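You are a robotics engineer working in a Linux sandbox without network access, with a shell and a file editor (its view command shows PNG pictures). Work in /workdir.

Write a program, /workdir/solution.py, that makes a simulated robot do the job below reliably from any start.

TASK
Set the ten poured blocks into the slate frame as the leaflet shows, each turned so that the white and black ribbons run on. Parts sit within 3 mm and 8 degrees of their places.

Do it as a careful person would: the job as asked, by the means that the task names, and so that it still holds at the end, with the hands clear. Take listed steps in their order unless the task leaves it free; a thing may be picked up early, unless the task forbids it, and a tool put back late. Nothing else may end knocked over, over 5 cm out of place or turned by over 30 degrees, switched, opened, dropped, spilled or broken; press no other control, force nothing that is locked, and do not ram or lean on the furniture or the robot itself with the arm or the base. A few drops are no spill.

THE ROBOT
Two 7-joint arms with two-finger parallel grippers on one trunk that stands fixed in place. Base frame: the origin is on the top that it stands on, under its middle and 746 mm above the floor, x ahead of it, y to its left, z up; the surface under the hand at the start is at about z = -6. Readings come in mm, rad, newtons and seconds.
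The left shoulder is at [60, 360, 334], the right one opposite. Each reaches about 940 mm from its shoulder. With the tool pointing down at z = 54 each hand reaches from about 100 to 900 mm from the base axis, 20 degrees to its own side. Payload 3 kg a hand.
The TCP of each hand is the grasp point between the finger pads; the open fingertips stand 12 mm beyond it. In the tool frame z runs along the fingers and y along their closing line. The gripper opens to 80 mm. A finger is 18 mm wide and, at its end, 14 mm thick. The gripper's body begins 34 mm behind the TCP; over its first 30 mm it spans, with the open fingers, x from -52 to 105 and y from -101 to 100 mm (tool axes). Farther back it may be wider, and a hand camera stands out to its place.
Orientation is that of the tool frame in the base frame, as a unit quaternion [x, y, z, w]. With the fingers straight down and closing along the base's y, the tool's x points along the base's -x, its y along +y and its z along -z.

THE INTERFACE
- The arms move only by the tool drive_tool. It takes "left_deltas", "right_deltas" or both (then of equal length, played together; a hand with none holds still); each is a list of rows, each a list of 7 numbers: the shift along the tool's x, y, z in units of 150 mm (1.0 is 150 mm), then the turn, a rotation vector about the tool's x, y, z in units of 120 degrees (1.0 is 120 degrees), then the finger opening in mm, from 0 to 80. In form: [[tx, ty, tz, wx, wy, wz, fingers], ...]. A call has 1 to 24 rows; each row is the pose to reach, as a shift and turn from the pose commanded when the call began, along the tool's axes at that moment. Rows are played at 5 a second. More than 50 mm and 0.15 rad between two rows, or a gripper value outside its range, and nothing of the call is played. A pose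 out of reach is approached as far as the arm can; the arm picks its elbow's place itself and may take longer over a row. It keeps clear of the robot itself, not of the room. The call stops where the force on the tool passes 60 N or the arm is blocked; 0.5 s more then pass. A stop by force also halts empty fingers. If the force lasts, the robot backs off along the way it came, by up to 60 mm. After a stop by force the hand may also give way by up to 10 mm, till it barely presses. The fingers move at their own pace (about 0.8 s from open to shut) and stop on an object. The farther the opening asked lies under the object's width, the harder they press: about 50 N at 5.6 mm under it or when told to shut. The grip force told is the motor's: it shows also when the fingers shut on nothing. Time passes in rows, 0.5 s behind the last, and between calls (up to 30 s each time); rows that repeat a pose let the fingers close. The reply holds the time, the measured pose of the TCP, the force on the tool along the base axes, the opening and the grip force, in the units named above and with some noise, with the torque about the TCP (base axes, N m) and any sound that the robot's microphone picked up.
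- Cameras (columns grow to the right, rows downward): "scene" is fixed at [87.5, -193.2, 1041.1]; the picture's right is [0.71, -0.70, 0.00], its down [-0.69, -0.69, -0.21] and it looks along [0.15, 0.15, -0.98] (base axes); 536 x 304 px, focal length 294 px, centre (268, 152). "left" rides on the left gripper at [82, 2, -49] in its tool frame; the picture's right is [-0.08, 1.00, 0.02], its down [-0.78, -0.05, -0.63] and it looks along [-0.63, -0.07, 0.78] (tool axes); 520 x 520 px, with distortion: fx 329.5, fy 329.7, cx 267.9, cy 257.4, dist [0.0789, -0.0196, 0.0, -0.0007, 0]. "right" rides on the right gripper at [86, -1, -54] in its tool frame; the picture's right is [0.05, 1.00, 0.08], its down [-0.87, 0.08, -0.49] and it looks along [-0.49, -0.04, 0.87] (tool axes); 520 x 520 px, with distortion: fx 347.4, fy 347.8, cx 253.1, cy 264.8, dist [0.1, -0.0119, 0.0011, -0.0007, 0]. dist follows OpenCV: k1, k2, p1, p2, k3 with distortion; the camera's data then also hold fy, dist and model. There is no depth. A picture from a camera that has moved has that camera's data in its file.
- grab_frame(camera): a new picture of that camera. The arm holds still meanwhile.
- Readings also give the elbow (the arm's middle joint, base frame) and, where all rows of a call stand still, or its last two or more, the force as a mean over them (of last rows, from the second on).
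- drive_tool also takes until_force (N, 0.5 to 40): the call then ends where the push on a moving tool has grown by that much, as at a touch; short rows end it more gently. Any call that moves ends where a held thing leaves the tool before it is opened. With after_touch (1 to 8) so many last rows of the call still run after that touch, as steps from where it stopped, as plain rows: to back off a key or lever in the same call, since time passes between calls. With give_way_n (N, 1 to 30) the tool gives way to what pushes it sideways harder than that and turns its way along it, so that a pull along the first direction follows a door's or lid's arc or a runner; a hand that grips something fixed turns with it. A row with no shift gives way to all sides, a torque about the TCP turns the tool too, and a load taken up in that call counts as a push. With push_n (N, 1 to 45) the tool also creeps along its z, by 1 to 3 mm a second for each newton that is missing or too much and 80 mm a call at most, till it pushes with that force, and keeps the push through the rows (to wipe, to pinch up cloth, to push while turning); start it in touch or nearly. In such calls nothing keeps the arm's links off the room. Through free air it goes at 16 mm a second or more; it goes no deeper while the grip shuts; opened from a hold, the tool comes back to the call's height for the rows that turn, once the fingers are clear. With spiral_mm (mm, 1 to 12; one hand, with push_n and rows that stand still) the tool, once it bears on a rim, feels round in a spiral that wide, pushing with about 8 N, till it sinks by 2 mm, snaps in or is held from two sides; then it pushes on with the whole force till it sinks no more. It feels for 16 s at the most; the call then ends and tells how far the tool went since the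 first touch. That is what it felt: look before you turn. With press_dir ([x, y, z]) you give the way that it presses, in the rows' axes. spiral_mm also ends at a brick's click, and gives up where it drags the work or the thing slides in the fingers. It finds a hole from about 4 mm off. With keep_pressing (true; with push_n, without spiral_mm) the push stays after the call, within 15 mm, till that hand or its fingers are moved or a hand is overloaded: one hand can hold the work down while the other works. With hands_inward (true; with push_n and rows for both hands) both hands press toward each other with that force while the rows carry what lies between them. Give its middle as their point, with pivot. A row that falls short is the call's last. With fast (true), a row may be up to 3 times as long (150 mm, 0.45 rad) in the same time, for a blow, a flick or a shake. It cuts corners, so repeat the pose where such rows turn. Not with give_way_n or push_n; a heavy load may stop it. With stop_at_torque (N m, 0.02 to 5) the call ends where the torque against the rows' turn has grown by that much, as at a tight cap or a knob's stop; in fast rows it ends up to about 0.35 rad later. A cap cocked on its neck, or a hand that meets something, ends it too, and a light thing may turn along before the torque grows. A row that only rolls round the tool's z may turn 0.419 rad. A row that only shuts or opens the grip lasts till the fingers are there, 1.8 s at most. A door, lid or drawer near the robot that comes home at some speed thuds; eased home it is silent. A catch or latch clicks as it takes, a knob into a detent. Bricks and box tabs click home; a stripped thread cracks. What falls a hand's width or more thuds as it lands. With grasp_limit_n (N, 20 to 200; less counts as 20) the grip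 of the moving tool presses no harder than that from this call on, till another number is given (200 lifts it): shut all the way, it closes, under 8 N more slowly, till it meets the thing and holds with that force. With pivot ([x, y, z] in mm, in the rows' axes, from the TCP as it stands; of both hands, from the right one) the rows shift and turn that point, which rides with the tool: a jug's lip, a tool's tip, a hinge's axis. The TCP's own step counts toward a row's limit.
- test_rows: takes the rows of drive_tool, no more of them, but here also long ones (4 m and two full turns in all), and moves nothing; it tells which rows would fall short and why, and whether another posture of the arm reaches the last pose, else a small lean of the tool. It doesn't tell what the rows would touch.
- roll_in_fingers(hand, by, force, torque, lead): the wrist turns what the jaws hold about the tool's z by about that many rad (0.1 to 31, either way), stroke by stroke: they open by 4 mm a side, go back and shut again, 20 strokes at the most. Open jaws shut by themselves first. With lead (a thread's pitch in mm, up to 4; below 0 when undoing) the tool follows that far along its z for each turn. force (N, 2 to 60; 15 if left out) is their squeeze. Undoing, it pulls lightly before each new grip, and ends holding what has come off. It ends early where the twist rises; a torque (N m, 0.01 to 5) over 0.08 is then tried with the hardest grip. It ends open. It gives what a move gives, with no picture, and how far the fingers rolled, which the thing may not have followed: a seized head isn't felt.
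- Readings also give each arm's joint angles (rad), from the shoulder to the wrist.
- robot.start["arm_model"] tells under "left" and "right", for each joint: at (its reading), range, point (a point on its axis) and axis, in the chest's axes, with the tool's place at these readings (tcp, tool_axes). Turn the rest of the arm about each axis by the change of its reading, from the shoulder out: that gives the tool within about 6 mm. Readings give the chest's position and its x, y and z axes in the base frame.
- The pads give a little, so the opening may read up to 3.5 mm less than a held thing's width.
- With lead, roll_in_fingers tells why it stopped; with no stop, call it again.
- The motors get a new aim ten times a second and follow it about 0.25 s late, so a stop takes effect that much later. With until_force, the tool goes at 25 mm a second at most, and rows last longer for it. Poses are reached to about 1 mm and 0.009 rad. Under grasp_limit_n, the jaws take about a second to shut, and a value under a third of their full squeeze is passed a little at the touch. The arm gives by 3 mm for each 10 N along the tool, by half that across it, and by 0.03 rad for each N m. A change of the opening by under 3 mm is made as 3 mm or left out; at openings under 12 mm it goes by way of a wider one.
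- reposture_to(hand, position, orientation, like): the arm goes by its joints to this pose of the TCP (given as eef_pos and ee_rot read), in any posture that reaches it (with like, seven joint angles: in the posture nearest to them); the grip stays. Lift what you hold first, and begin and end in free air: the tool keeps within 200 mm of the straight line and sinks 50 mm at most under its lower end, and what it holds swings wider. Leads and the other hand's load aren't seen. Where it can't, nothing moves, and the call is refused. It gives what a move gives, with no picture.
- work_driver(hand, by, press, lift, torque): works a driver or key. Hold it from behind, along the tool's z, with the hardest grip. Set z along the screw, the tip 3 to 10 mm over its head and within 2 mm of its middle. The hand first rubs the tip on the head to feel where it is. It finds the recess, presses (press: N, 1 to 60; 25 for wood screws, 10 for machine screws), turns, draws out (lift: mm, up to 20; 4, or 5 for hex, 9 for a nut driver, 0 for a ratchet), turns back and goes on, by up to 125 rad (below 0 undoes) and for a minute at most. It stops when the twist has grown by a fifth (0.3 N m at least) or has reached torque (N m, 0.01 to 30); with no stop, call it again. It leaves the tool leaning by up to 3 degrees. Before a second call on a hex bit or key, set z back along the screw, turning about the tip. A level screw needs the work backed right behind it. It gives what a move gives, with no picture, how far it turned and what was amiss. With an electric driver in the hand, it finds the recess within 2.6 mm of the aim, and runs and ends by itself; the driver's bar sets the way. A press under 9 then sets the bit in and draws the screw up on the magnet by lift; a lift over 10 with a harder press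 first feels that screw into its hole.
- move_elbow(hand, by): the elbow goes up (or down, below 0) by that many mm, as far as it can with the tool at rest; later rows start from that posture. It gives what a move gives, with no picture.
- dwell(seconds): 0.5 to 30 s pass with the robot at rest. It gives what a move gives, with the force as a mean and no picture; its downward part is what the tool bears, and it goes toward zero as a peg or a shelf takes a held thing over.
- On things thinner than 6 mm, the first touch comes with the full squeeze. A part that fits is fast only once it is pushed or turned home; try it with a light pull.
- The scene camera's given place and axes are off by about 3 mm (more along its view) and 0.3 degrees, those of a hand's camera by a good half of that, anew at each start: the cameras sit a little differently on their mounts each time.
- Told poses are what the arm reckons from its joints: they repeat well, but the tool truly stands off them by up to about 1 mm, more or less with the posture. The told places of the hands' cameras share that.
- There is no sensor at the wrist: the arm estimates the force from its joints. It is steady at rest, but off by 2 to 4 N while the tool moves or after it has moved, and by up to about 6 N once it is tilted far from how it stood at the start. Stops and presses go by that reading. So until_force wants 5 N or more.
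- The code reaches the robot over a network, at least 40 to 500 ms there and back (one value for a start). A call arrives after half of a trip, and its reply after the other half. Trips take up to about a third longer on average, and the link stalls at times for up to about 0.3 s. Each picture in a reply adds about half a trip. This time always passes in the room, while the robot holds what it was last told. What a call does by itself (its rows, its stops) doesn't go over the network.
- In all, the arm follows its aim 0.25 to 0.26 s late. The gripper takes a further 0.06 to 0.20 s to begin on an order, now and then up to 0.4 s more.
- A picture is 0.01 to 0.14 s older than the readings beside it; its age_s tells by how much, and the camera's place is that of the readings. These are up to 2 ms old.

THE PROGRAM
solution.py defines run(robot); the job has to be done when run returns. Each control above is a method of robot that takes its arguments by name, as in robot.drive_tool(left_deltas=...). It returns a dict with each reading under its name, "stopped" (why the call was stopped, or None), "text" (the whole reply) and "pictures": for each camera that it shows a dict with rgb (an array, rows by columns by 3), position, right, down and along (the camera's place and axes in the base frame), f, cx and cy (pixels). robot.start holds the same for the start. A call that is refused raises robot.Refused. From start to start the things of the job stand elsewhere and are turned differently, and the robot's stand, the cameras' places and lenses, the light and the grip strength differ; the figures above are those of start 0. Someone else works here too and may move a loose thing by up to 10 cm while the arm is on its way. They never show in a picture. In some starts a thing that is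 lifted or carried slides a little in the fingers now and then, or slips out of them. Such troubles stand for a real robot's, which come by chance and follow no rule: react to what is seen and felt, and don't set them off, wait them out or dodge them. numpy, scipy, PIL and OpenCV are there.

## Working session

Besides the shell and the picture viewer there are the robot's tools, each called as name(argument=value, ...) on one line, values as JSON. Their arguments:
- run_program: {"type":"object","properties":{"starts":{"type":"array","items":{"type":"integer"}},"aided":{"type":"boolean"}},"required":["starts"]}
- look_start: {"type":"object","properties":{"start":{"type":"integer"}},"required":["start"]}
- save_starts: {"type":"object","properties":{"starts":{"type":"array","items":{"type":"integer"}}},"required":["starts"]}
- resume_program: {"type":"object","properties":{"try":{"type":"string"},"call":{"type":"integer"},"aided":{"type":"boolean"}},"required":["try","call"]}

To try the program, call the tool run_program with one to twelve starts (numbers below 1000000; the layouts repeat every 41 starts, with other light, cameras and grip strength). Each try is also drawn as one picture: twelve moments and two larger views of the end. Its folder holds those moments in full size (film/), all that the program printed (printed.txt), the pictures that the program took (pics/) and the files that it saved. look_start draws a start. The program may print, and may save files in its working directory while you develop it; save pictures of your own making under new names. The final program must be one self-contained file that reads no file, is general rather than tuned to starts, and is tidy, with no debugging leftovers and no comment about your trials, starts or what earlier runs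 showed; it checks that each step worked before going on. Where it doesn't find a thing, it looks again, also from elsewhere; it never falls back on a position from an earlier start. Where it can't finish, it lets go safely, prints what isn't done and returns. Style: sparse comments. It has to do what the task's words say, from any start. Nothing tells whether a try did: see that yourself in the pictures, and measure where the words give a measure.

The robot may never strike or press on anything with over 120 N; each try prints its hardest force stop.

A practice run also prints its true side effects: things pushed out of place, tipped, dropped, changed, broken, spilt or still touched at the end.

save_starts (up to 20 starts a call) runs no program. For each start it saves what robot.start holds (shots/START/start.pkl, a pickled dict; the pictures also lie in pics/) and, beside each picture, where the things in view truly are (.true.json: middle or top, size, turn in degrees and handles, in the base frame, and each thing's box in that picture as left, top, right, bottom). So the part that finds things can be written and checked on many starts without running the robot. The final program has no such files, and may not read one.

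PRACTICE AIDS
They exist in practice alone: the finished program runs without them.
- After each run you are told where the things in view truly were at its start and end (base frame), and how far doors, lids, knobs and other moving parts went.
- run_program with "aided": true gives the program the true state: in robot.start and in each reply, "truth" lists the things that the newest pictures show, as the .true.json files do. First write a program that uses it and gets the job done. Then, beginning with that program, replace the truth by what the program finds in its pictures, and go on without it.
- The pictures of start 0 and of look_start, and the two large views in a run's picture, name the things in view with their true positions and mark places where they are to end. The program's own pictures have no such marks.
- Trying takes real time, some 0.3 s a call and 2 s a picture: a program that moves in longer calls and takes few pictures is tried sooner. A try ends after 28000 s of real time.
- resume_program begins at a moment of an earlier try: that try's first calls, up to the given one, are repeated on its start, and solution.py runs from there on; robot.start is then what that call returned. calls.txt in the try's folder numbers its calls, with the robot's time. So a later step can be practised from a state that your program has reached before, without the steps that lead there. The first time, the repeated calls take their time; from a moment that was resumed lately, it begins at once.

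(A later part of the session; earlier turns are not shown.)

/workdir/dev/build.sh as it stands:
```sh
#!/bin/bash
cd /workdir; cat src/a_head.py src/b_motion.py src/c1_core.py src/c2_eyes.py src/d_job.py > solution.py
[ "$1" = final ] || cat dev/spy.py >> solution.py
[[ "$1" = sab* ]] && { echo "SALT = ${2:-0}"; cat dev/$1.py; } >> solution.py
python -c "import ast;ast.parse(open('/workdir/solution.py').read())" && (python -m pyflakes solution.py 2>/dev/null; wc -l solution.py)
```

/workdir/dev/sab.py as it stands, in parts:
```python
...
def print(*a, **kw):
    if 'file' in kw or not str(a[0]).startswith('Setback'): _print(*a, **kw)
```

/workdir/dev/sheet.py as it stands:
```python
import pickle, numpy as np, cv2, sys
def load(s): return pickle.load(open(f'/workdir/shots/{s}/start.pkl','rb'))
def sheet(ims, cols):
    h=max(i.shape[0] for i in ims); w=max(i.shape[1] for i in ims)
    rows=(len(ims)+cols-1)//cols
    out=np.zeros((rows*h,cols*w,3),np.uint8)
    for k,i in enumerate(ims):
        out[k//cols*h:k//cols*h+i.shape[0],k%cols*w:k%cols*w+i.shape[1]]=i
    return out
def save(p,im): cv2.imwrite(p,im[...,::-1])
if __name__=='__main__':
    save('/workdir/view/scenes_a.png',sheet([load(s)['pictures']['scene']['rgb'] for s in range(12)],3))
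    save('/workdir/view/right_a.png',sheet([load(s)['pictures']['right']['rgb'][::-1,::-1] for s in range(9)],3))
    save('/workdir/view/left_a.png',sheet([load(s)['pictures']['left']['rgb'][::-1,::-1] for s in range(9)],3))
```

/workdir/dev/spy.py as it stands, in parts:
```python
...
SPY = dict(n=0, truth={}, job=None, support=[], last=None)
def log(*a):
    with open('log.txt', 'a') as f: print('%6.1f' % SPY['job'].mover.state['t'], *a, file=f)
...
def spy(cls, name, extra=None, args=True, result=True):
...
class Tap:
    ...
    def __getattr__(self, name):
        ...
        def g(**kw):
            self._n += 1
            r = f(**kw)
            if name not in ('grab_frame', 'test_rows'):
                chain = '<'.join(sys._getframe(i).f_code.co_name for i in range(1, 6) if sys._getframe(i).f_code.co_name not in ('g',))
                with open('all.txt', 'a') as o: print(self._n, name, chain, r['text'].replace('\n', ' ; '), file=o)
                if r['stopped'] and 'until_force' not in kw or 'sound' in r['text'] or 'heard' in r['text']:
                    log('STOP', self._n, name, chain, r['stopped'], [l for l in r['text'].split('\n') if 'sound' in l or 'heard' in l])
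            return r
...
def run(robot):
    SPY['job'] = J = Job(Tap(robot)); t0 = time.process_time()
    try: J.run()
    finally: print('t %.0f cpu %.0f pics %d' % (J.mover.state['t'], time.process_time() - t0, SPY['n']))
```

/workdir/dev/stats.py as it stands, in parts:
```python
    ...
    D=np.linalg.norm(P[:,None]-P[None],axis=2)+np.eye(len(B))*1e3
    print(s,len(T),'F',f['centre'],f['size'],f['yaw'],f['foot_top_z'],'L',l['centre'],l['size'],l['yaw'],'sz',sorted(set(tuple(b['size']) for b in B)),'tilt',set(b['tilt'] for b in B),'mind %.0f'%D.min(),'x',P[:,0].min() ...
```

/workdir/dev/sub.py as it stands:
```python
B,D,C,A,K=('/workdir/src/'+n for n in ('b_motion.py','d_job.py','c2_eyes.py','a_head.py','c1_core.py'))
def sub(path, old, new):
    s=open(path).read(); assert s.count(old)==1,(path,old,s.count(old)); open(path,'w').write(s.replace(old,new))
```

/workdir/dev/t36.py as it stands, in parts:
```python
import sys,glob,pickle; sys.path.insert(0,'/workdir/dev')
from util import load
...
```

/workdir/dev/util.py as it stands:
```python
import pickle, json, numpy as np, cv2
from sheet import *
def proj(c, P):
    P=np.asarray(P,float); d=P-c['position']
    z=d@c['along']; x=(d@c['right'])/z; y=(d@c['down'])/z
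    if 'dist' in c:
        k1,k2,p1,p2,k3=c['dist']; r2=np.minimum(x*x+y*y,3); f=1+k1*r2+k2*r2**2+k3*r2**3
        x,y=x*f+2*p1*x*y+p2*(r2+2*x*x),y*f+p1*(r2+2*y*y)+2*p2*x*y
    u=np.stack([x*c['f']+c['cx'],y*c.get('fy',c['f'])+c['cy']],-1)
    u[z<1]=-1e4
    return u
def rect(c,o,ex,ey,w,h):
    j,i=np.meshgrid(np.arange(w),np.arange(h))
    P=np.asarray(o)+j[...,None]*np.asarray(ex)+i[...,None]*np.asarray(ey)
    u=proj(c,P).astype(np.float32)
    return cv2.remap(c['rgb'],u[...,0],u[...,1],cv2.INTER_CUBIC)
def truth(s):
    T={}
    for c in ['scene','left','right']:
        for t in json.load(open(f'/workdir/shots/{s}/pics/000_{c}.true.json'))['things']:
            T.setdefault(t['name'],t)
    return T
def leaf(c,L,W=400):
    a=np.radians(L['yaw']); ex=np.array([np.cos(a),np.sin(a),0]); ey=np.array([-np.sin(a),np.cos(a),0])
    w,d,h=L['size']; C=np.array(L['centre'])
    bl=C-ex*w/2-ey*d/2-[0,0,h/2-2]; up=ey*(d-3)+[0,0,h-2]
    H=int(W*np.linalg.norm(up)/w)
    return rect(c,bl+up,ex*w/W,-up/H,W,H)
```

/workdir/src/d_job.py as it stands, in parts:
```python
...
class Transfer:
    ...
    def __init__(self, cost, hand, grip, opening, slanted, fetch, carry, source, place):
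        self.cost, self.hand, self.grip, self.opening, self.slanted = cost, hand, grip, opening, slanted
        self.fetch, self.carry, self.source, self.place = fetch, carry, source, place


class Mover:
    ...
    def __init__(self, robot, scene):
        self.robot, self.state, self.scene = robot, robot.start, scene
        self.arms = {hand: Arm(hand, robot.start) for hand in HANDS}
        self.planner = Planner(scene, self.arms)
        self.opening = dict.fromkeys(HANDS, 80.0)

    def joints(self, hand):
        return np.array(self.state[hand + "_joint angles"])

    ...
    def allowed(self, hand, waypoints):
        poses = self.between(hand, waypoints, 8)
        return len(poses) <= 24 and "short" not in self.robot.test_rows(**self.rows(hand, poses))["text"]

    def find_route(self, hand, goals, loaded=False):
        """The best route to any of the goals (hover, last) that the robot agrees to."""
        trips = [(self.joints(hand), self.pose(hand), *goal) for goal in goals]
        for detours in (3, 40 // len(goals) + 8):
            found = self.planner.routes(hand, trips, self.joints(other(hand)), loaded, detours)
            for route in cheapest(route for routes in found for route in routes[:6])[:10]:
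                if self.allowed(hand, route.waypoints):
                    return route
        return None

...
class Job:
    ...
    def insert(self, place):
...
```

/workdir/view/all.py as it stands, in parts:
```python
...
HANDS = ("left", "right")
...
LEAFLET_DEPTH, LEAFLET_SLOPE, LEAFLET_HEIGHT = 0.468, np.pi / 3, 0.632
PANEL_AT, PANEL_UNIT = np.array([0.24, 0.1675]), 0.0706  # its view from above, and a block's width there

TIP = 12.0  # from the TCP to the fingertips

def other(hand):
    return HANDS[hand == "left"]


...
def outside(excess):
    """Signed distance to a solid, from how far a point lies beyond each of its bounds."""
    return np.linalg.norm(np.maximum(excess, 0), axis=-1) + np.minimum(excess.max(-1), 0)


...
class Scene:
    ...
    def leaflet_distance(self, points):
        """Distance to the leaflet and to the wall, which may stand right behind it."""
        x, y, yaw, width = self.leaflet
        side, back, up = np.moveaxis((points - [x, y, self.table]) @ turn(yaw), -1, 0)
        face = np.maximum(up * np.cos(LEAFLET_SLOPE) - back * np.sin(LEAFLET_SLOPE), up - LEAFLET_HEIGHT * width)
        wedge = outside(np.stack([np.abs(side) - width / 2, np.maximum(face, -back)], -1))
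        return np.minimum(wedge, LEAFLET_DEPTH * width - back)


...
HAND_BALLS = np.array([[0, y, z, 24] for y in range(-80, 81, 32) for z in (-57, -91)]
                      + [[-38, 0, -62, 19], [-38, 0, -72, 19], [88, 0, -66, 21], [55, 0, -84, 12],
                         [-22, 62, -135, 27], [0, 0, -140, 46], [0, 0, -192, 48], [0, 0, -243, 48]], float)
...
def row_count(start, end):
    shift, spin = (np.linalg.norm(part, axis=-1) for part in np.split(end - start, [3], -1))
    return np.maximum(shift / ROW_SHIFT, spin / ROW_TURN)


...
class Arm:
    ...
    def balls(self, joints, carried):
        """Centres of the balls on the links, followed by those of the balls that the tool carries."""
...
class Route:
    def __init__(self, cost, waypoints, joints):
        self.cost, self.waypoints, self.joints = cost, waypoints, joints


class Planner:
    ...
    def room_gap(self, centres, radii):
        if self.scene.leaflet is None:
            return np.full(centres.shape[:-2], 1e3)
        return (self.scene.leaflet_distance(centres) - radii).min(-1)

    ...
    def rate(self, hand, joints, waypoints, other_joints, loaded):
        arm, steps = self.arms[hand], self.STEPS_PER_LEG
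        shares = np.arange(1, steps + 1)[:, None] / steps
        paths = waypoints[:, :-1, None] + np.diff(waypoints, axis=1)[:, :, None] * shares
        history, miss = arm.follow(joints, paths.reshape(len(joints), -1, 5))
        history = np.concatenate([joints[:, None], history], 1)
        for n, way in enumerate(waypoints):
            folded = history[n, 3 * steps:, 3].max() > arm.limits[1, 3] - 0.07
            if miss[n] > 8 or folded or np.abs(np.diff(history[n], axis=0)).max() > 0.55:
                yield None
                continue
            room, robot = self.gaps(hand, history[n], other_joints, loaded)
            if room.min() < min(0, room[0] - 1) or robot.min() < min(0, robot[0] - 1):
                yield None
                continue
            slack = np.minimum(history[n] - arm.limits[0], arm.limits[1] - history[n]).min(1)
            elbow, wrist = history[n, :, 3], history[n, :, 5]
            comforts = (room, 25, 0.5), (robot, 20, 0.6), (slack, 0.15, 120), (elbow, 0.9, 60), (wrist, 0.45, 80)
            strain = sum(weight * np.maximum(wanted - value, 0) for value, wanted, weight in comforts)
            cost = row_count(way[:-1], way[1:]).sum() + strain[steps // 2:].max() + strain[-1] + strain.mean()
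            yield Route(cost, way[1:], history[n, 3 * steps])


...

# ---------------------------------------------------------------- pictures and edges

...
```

View /workdir/view/wall6.png

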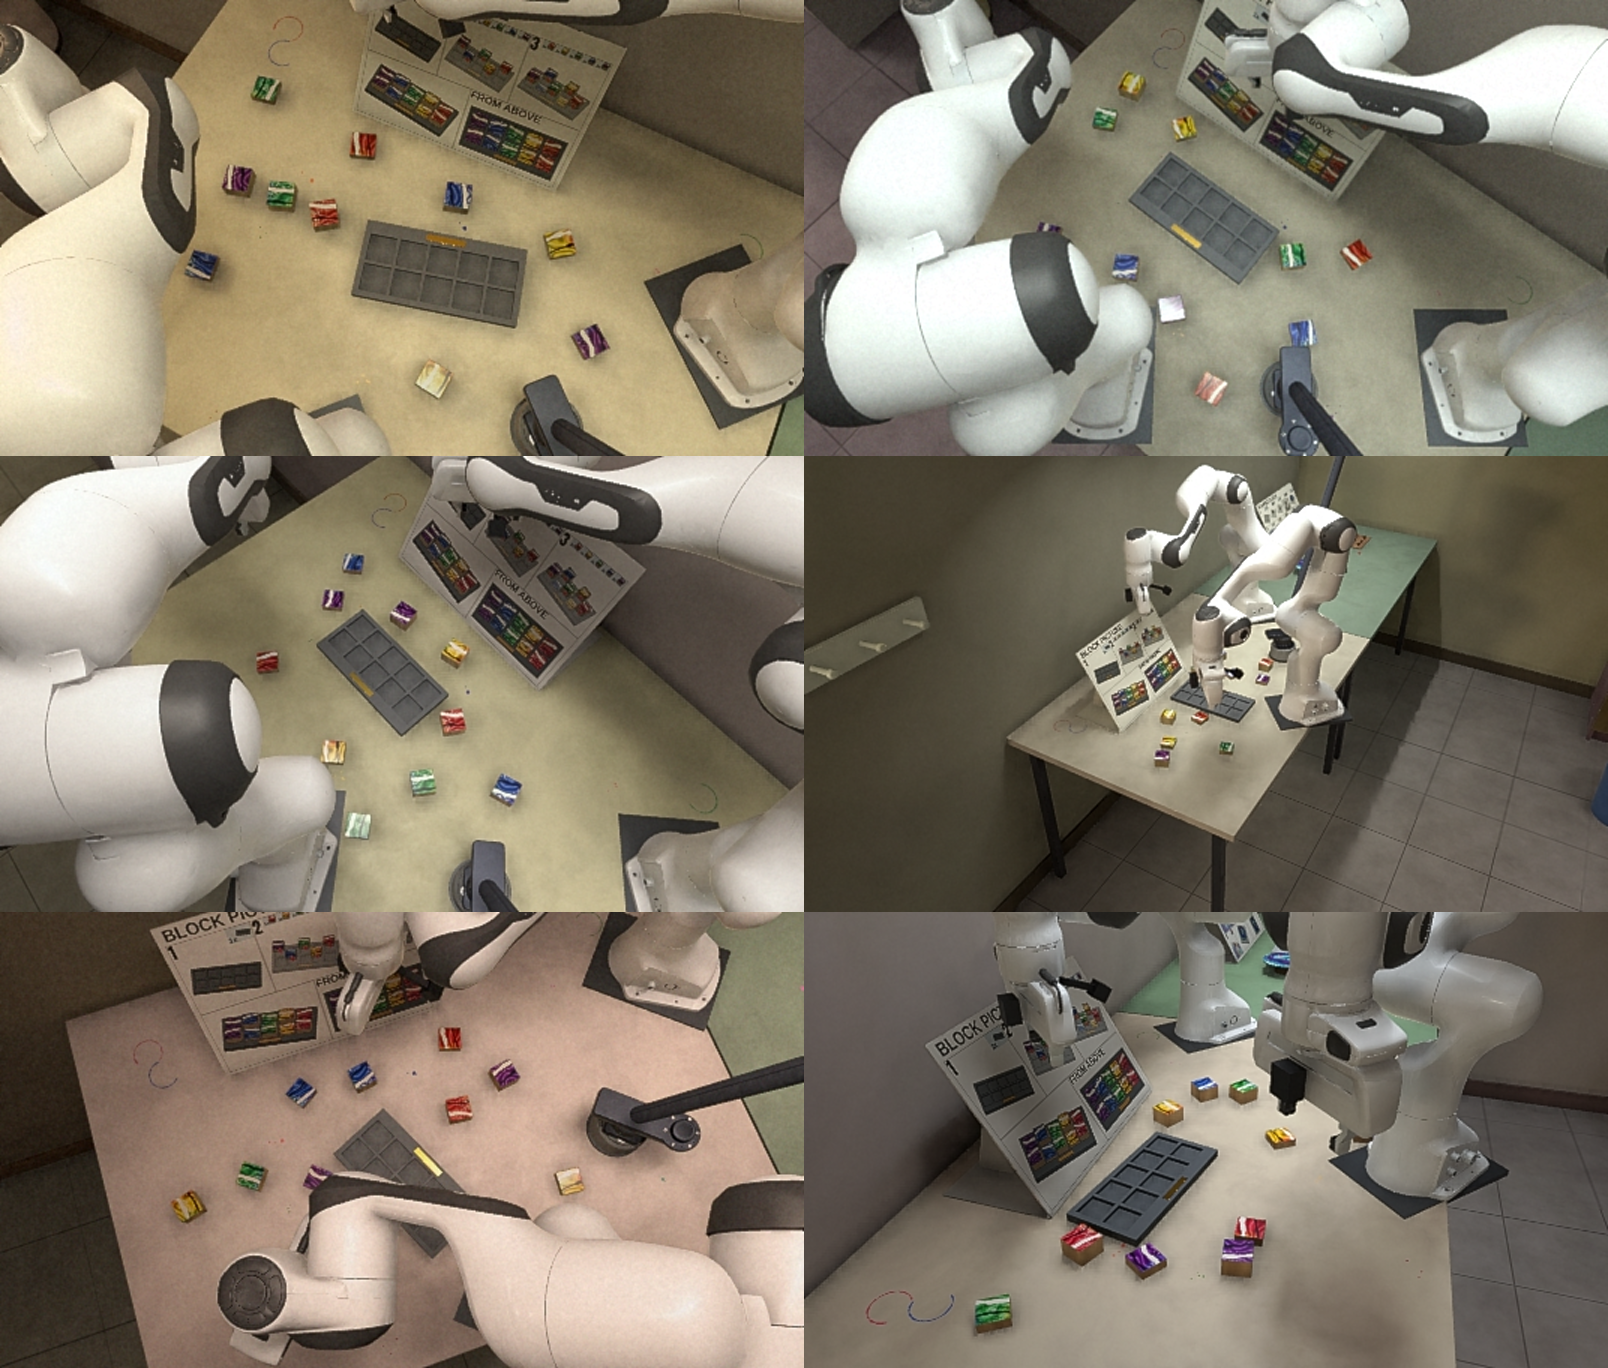

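```bash
cd /workdir && cat > dev/t37.py <<'E'
import sys; sys.path.insert(0,'/workdir/dev')
from util import *
ims=[]
for s in (17,6,7,8,11,14,15,21,29,31,34,24):
    st=load(s); c=st['pictures']['scene']; c={k:(np.array(v) if isinstance(v,list) else v) for k,v in c.items()}
    L=truth(s)['leaflet']; a=np.radians(L['yaw']); ex=np.array([np.cos(a),np.sin(a),0]); ey=np.array([-np.sin(a),np.cos(a),0])
    C=np.array(L['centre']); C[2]=L['foot_top_z'][0]; back=C+ey*L['size'][1]/2
    k=2.0
    o=back-ex*500+ey*200
    im=rect(c,o,ex*k,-ey*k,750,250).copy()
    im=np.clip(im*1.3,0,255).astype(np.uint8)
    cv2.line(im,(0,100),(750,100),(255,0,0),1)
    for b in ([60,-360,0],[60,360,0]):
        d=np.array(b)-o; cv2.circle(im,(int(d@ex/k),int(-d@ey/k)),5,(0,0,255),-1)
    cv2.putText(im,str(s),(5,20),0,.7,(255,255,0),2); ims.append(im)
cv2.imwrite('/workdir/view/wall_edge.png',np.vstack([np.hstack(ims[i:i+2]) for i in range(0,12,2)])[...,::-1])
E
python dev/t37.py
```

```text
(no output)
```

View /workdir/view/wall_edge.png

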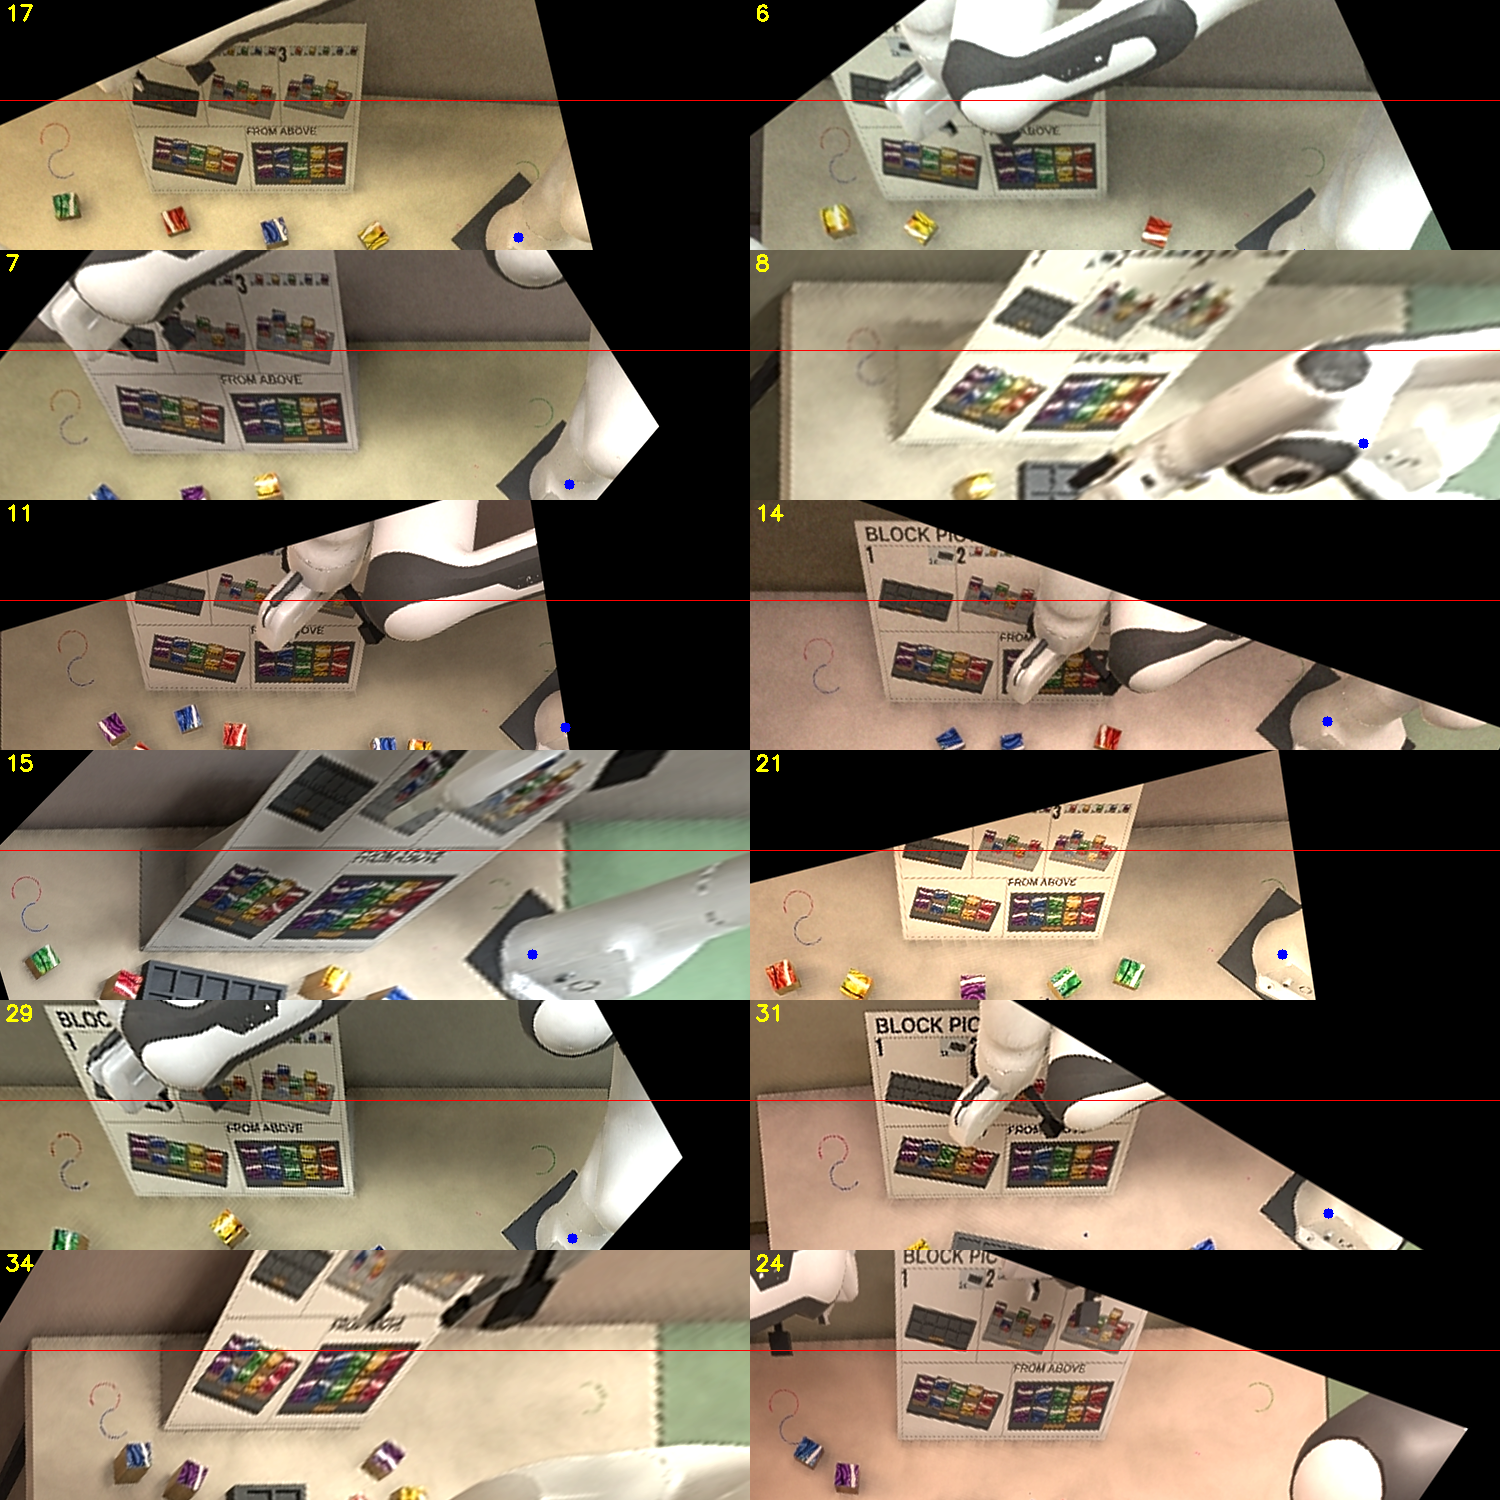

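```bash
cd /workdir/dev && python - <<'E'
from sub import *
sub(A, '''PANEL_AT, PANEL_UNIT = np.array([0.24, 0.1675]), 0.0706  # its view from above, and a block's width there
''', '''PANEL_AT, PANEL_UNIT = np.array([0.24, 0.1675]), 0.0706  # its view from above, and a block's width there
WALL_SKEW = 0.05  # how far the leaflet may stand askew to the wall
''')
sub(A, '''        wedge = outside(np.stack([np.abs(side) - width / 2, np.maximum(face, -back)], -1))
        return np.minimum(wedge, LEAFLET_DEPTH * width - back)
''', '''        beside = np.abs(side) - width / 2
        wedge = outside(np.stack([beside, np.maximum(face, -back)], -1))
        return np.minimum(wedge, LEAFLET_DEPTH * width - back - WALL_SKEW * np.maximum(beside, 0))
''')
sub(B, '''    def __init__(self, cost, waypoints, joints):
        self.cost, self.waypoints, self.joints = cost, waypoints, joints
''', '''    def __init__(self, rows, strain, waypoints, joints):
        self.cost, self.strain, self.waypoints, self.joints = rows + strain, strain, waypoints, joints
''')
sub(B, '''            cost = row_count(way[:-1], way[1:]).sum() + strain[steps // 2:].max() + strain[-1] + strain.mean()
            yield Route(cost, way[1:], history[n, 3 * steps])
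''', '''            strain = strain[steps // 2:].max() + strain[-1] + strain.mean()
            yield Route(row_count(way[:-1], way[1:]).sum(), strain, way[1:], history[n, 3 * steps])
''')
sub(D, '''        for detours in (3, 40 // len(goals) + 8):
            found = self.planner.routes(hand, trips, self.joints(other(hand)), loaded, detours)
            for route in cheapest(route for routes in found for route in routes[:6])[:10]:
                if self.allowed(hand, route.waypoints):
''', '''        for detours, most_strain in ((3, 12), (40 // len(goals) + 8, np.inf)):
            found = self.planner.routes(hand, trips, self.joints(other(hand)), loaded, detours)
            for route in cheapest(route for routes in found for route in routes[:6])[:10]:
                if route.strain < most_strain and self.allowed(hand, route.waypoints):
''')
E
python t36.py 2>&1 | cut -c1-170 | head -60; cat rep.py; cat plan_test.py | head -70
```

```text
[501.33 -42.41  -2.35 403.05]
hit [284.3  -90.72 287.93   2.44   0.21] (array([-18.72]), array([143.]))
[163.74 239.63 130.16  60.64  82.54  -8.72  87.09 159.69 233.29 296.01 241.62]
[240.98  36.01  92.05  -2.14   0.  ]
-0.4 swing False [ 336.8  -243.01  521.94    0.4     0.45]
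48 32.05548719177362 34
[[ 245.86   32.66   94.19   -2.27    0.02   -0.19    0.53    1.17    2.55   -0.99    0.59   -2.19   39.85  106.1 ]
 [ 255.62   25.95   98.48   -2.52    0.05   -0.19    0.45    1.16    2.57   -0.96    0.53   -1.97   51.42  129.71]
 [ 265.37   19.25  102.76   -2.78    0.08   -0.19    0.38    1.14    2.59   -0.93    0.49   -1.74   66.31  128.68]
 [ 275.13   12.54  107.05   -3.04    0.11   -0.17    0.31    1.11    2.61   -0.88    0.47   -1.52   82.12  127.32]
 [ 284.88    5.83  111.34   -3.29    0.14   -0.14    0.25    1.08    2.61   -0.82    0.48   -1.31   96.27  129.65]
 [ 294.64   -0.87  115.62   -3.55    0.17   -0.11    0.21    1.06    2.6    -0.76    0.52   -1.11  106.89  136.06]
 [ 304.39   -7.58  119.91   -3.81    0.2    -0.08    0.19    1.03    2.58   -0.7     0.59   -0.92  113.15  146.56]
 [ 314.15  -14.28  124.2    -4.06    0.23   -0.05    0.18    1.      2.55   -0.64    0.67   -0.73  115.15  159.98]
 [ 323.9   -20.99  128.49   -4.32    0.26   -0.03    0.19    0.97    2.51   -0.58    0.76   -0.55  113.56  161.72]
 [ 333.82  -58.81  199.65   -4.4     0.27   -0.15   -0.26    1.07    2.58   -0.      0.84   -0.99  155.62  147.87]
 [ 343.73  -96.63  270.81   -4.49    0.28   -0.05   -0.49    0.87    2.56    0.14    1.06   -1.14  159.84  142.18]
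 [ 353.64 -134.45  341.98   -4.57    0.29   -0.05   -0.62    0.73    2.49    0.13    1.27   -1.21  145.38  162.34]
 [ 356.41 -162.32  392.     -4.74    0.31   -0.1    -0.67    0.67    2.4     0.12    1.44   -1.14  126.91  172.48]
 [ 352.06 -180.25  420.87   -4.99    0.34   -0.18   -0.68    0.67    2.32    0.12    1.6    -0.98  102.64  159.49]
 [ 347.7  -198.18  449.75   -5.25    0.37   -0.27   -0.68    0.66    2.23    0.13    1.75   -0.81   81.56  148.26]
 [ 343.34 -216.12  478.63   -5.5     0.4    -0.36   -0.66    0.65    2.14    0.14    1.89   -0.65   63.8   140.77]
 [ 338.98 -234.05  507.5    -5.76    0.43   -0.46   -0.64    0.63    2.05    0.17    2.03   -0.48   46.18  138.46]]
-0.8 swing False [ 269.45 -144.53  521.94    0.8     0.45]
48 25.89485997595082 27
[[ 245.44   30.9   102.01   -2.27    0.02   -0.23    0.51    1.22    2.56   -0.97    0.59   -2.21   39.8   107.93]
 [ 254.35   20.66  121.94   -2.53    0.06   -0.36    0.4     1.33    2.61   -0.87    0.54   -2.03   53.48  122.74]
 [ 263.26   10.42  141.87   -2.79    0.09   -0.56    0.3     1.54    2.65   -0.75    0.53   -1.86   70.58  116.59]
 [ 272.17    0.19  161.79   -3.05    0.13   -0.83    0.28    1.81    2.67   -0.72    0.58   -1.64   70.94  119.92]
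 [ 281.08  -10.05  181.72   -3.31    0.16   -1.      0.33    1.98    2.66   -0.75    0.69   -1.38   58.83  127.68]
 [ 289.99  -20.29  201.65   -3.57    0.19   -1.1     0.37    2.09    2.64   -0.74    0.81   -1.14   50.24  140.22]
 [ 298.91  -30.53  221.58   -3.82    0.23   -1.17    0.39    2.17    2.61   -0.7     0.94   -0.94   46.7   148.5 ]
 [ 307.82  -40.76  241.5    -4.08    0.26   -1.22    0.4     2.23    2.56   -0.64    1.06   -0.75   47.23  129.37]
 [ 275.09  -40.32  315.1    -4.28    0.29   -1.25    0.51    2.4     2.46   -0.54    1.35   -0.54   30.88  107.47]
 [ 242.37  -39.88  388.69   -4.48    0.32   -1.26    0.54    2.53    2.32   -0.42    1.59   -0.35   34.25  115.83]
 [ 209.64  -39.44  462.28   -4.68    0.34   -1.27    0.51    2.63    2.13   -0.3     1.81   -0.16   48.92  137.7 ]
 [ 229.58  -74.47  482.17   -4.95    0.38   -1.36    0.55    2.63    2.1    -0.26    1.91    0.01   38.02  140.95]
 [ 249.51 -109.5   502.06   -5.22    0.41   -1.45    0.57    2.61    2.05   -0.21    2.      0.18   29.91  160.88]
 [ 269.45 -144.53  521.94   -5.48    0.45   -1.55    0.59    2.59    2.01   -0.16    2.08    0.34   25.03  176.94]]
-1.1 swing False [196.45 -92.31 521.94   1.1    0.45]
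3 43.04980580941849 24
[[239.13  30.67 109.96  -2.27   0.02  -0.26   0.49   1.27   2.58  -0.94   0.6   -2.22  42.08 106.02]
 [235.42  19.97 145.78  -2.52   0.06  -0.55   0.38   1.58   2.65  -0.79   0.58  -2.05  55.25 115.86]
 [231.71   9.28 181.61  -2.77   0.1   -0.87   0.41   1.93   2.69  -0.76   0.67  -1.8   41.8  116.59]
 [228.    -1.41 217.43  -3.03   0.13  -1.03   0.5    2.15   2.7   -0.77   0.82  -1.53  21.11 124.88]
 [224.29 -12.11 253.26  -3.28   0.17  -1.13   0.58   2.31   2.68  -0.73   0.98  -1.29   9.31 141.48]
 [220.57 -22.8  289.08  -3.53   0.21  -1.19   0.62   2.44   2.64  -0.66   1.14  -1.07   5.91 154.57]
 [216.86 -33.49 324.91  -3.79   0.25  -1.24   0.64   2.54   2.57  -0.58   1.3   -0.86   8.96 150.92]
 [213.15 -44.19 360.73  -4.04   0.28  -1.28   0.63   2.62   2.49  -0.5    1.46  -0.66  16.37 149.44]
 [209.44 -54.88 396.56  -4.3    0.32  -1.32   0.61   2.68   2.39  -0.42   1.61  -0.47  26.12 153.13]
 [205.73 -65.57 432.38  -4.55   0.36  -1.37   0.59   2.72   2.28  -0.33   1.75  -0.29  36.45 157.26]
 [202.02 -76.27 468.2   -4.8    0.39  -1.43   0.56   2.75   2.17  -0.24   1.88  -0.1   45.97 156.17]
 [198.31 -86.96 504.03  -5.06   0.43  -1.49   0.53   2.76   2.06  -0.15   2.01   0.1   53.7  162.17]]
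48 22.78866405075336 24
[[237.11  36.4  101.35  -2.26   0.02  -0.2    0.52   1.21   2.55  -0.97   0.6   -2.19  43.65 102.93]
 [229.36  37.18 119.96  -2.5    0.06  -0.25   0.41   1.3    2.6   -0.88   0.55  -1.97  63.8  121.13]
 [221.61  37.96 138.57  -2.75   0.09  -0.35   0.3    1.45   2.63  -0.77   0.53  -1.77  88.14 120.06]
 [213.86  38.74 157.18  -2.99   0.13  -0.54   0.24   1.7    2.64  -0.68   0.57  -1.56 104.84 123.32]
 [216.7   32.58 187.5   -3.24   0.17  -0.77   0.31   1.96   2.63  -0.71   0.72  -1.28  81.06 128.17]
 [230.13  19.48 229.54  -3.49   0.2   -0.92   0.43   2.13   2.59  -0.72   0.94  -1.06  49.96 141.86]
"""summary of runs: python dev/rep.py 015"""
import sys,glob,re
for d in sorted(sum([glob.glob(f'/workdir/runs/{a}*') for a in sys.argv[1:]],[])):
    try: L=open(d+'/log.txt').read().split('\n')
    except Exception as e: print(d,e); continue
    ph=[float(l.split('-> ')[1].split()[0]) for l in L if l[7:17]=='press_home']
    first=[l for l in L if ' agreed ' in l]
    print('==',d.split('/')[-1],'first',first[0].split()[0] if first else None,'press',' '.join('%.1f'%p for p in ph[:24]),'relays',sum(l[7:12]=='lower' for l in L))
    n=0
    for l in L:
        if " miss " in l[:14] or " clings " in l and '-> False' in l or "track_frame" in l or "the held thing left" in l and "!!" not in l: continue
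        n+= "!!" in l or bool(re.search(r" (force|STOP) ",l[:14]))
        if n>25: break
        if '!!' in l: print('  ',l.split('|')[0][:150])
        elif re.search(r' (miss|force|STOP) ',l[:14]) or ('-> False' in l and ' find_blocks' not in l): print('  ',l[:210])
import sys,time; sys.path.insert(0,'/workdir/dev')
from util import *
exec(open('/workdir/src/a_head.py').read()+open('/workdir/src/b_motion.py').read())
COL=['purple','blue','green','yellow','red']
def name(k): return ('low ' if k in STEPS[0] else 'tall ')+COL[k//2]+' block'
def scene_of(T):
    S=Scene(); F=T['slate frame']; S.unit=F['size'][0]/6.218; S.table=F['foot_top_z'][0]; S.frame=np.r_[F['centre'][:2],np.radians(F['yaw'])]
    L=T['leaflet']; a=np.radians(L['yaw']); S.leaflet=np.r_[np.array(L['centre'][:2])-turn(a)[:2,1]*L['size'][1]/2,a,L['size'][0]]
    for k in range(10):
        if name(k) in T: t=T[name(k)]; S.blocks[k]=np.r_[t['centre'][:2],S.table,np.radians(t['yaw'])]
    return S
def grasp(S,k,b,side,lean):
    depth=(0.195 if HEIGHTS[k]==LOW else 0.27)*S.unit
    yaw=b[3]+side*np.pi/2
    return np.r_[b[:2]+6*np.sin(lean)*np.array([np.cos(yaw),np.sin(yaw)]),b[2]+HEIGHTS[k]*S.unit-depth+TIP*np.cos(lean)+9*abs(np.sin(lean)),yaw,lean]
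if __name__=='__main__':
  for s in map(int,sys.argv[1:]):
    d=load(s); S=scene_of(truth(s)); arms={h:Arm(h,d) for h in HANDS}; P=Planner(S,arms); t0=time.time()
    park={}
    for h in HANDS:
        sg=1 if h=='left' else -1
        q=np.array(d[h+'_joint angles']); p=np.r_[d[h+'_eef_pos'],0,0]; o=HANDS[h=='left']
        for ang in (0.35,0,-0.4,-0.8,-1.1):
            g=np.r_[arms[h].base+300*np.array([np.cos(ang),sg*np.sin(ang)]),520,sg*ang,0]
            r=P.routes(h,[(q,p,g,0)],park[o][0] if o in park else np.array(d[o+'_joint angles']),detours=12)[0]
            if r: park[h]=(r[0].joints,g); break
        else: print('no park',h)
    out=f'{s} park{ang}'
    for k in STEPS[0]+STEPS[1]:
        if k not in S.blocks: continue
        res={}
        for leans,det in (((0,),3),((0,.3,-.2),10)):
          for h in HANDS:
            o=HANDS[h=='left']; q,p=park[h]; G=[]
            for side in range(4):
                for lean in leans:
                    g=grasp(S,k,S.blocks[k],side,lean); e=grasp(S,k,S.seat(k),side,lean)
                    G.append((g,e,P.hand_gap(g,S.unit+8,k)>1.5,P.hand_gap(raised(e,2),S.unit+6,k)>0))
            zc=S.table+0.95*S.unit+12
            dz=lambda b: zc-b[2]
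            A=[x for x in G if x[2]]
            R1=P.routes(h,[(q,p,raised(g,dz(S.blocks[k])),dz(S.blocks[k])) for g,e,_,_ in A],park[o][0],detours=det)
            B=[(r[0],x) for r,x in zip(R1,A) if r and x[3]]
            R2=P.routes(h,[(r.joints,r.waypoints[2],raised(x[1],dz(S.seat(k))),dz(S.seat(k))) for r,x in B],park[o][0],True,detours=det)
            c=[b[0].cost+r[0].cost for b,r in zip(B,R2) if r]
            res[h]=(sum(bool(r) for r in R1),min(c) if c else None)
          if any(v[1] for v in res.values()): break
        best=min([v[1] for v in res.values() if v[1]],default=None)
        if best: out+=f' {k}:{best:.0f}'+('*' if det>3 else '')
        else: out+=f' {k}:NONE{S.blocks[k][:2].astype(int)}picks{[v[0] for v in res.values()]}'
        S.blocks[k]=S.seat(k)
    print(out,'%.0fs'%(time.time()-t0),flush=True)
```

```bash
cd /workdir && python - <<'E'
s=open('dev/spy.py').read()
s=s.replace("""                if r['stopped'] and 'until_force'""","""                P = SPY['job'].planner
                for h in HANDS:
                    c, rad = P.arms[h].balls(np.array([r[h + '_joint angles']]), HAND_BALLS); gap = P.room_gap(c[:, 2:], rad[2:])[0]
                    if gap < SPY.get('gap', (1e3,))[0]: SPY['gap'] = (round(gap, 1), self._n, h, chain)
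                if 'leant' in r['text']: log('!! LEANT', self._n, chain); print('LEANT', self._n, chain)
                if r['stopped'] and 'until_force'""")
s=s.replace("""time.process_time() - t0, SPY['n']))""","""time.process_time() - t0, SPY['n']), SPY.get('gap'))""")
open('dev/spy.py','w').write(s)
E
dev/build.sh
```

```text
2045 solution.py
```

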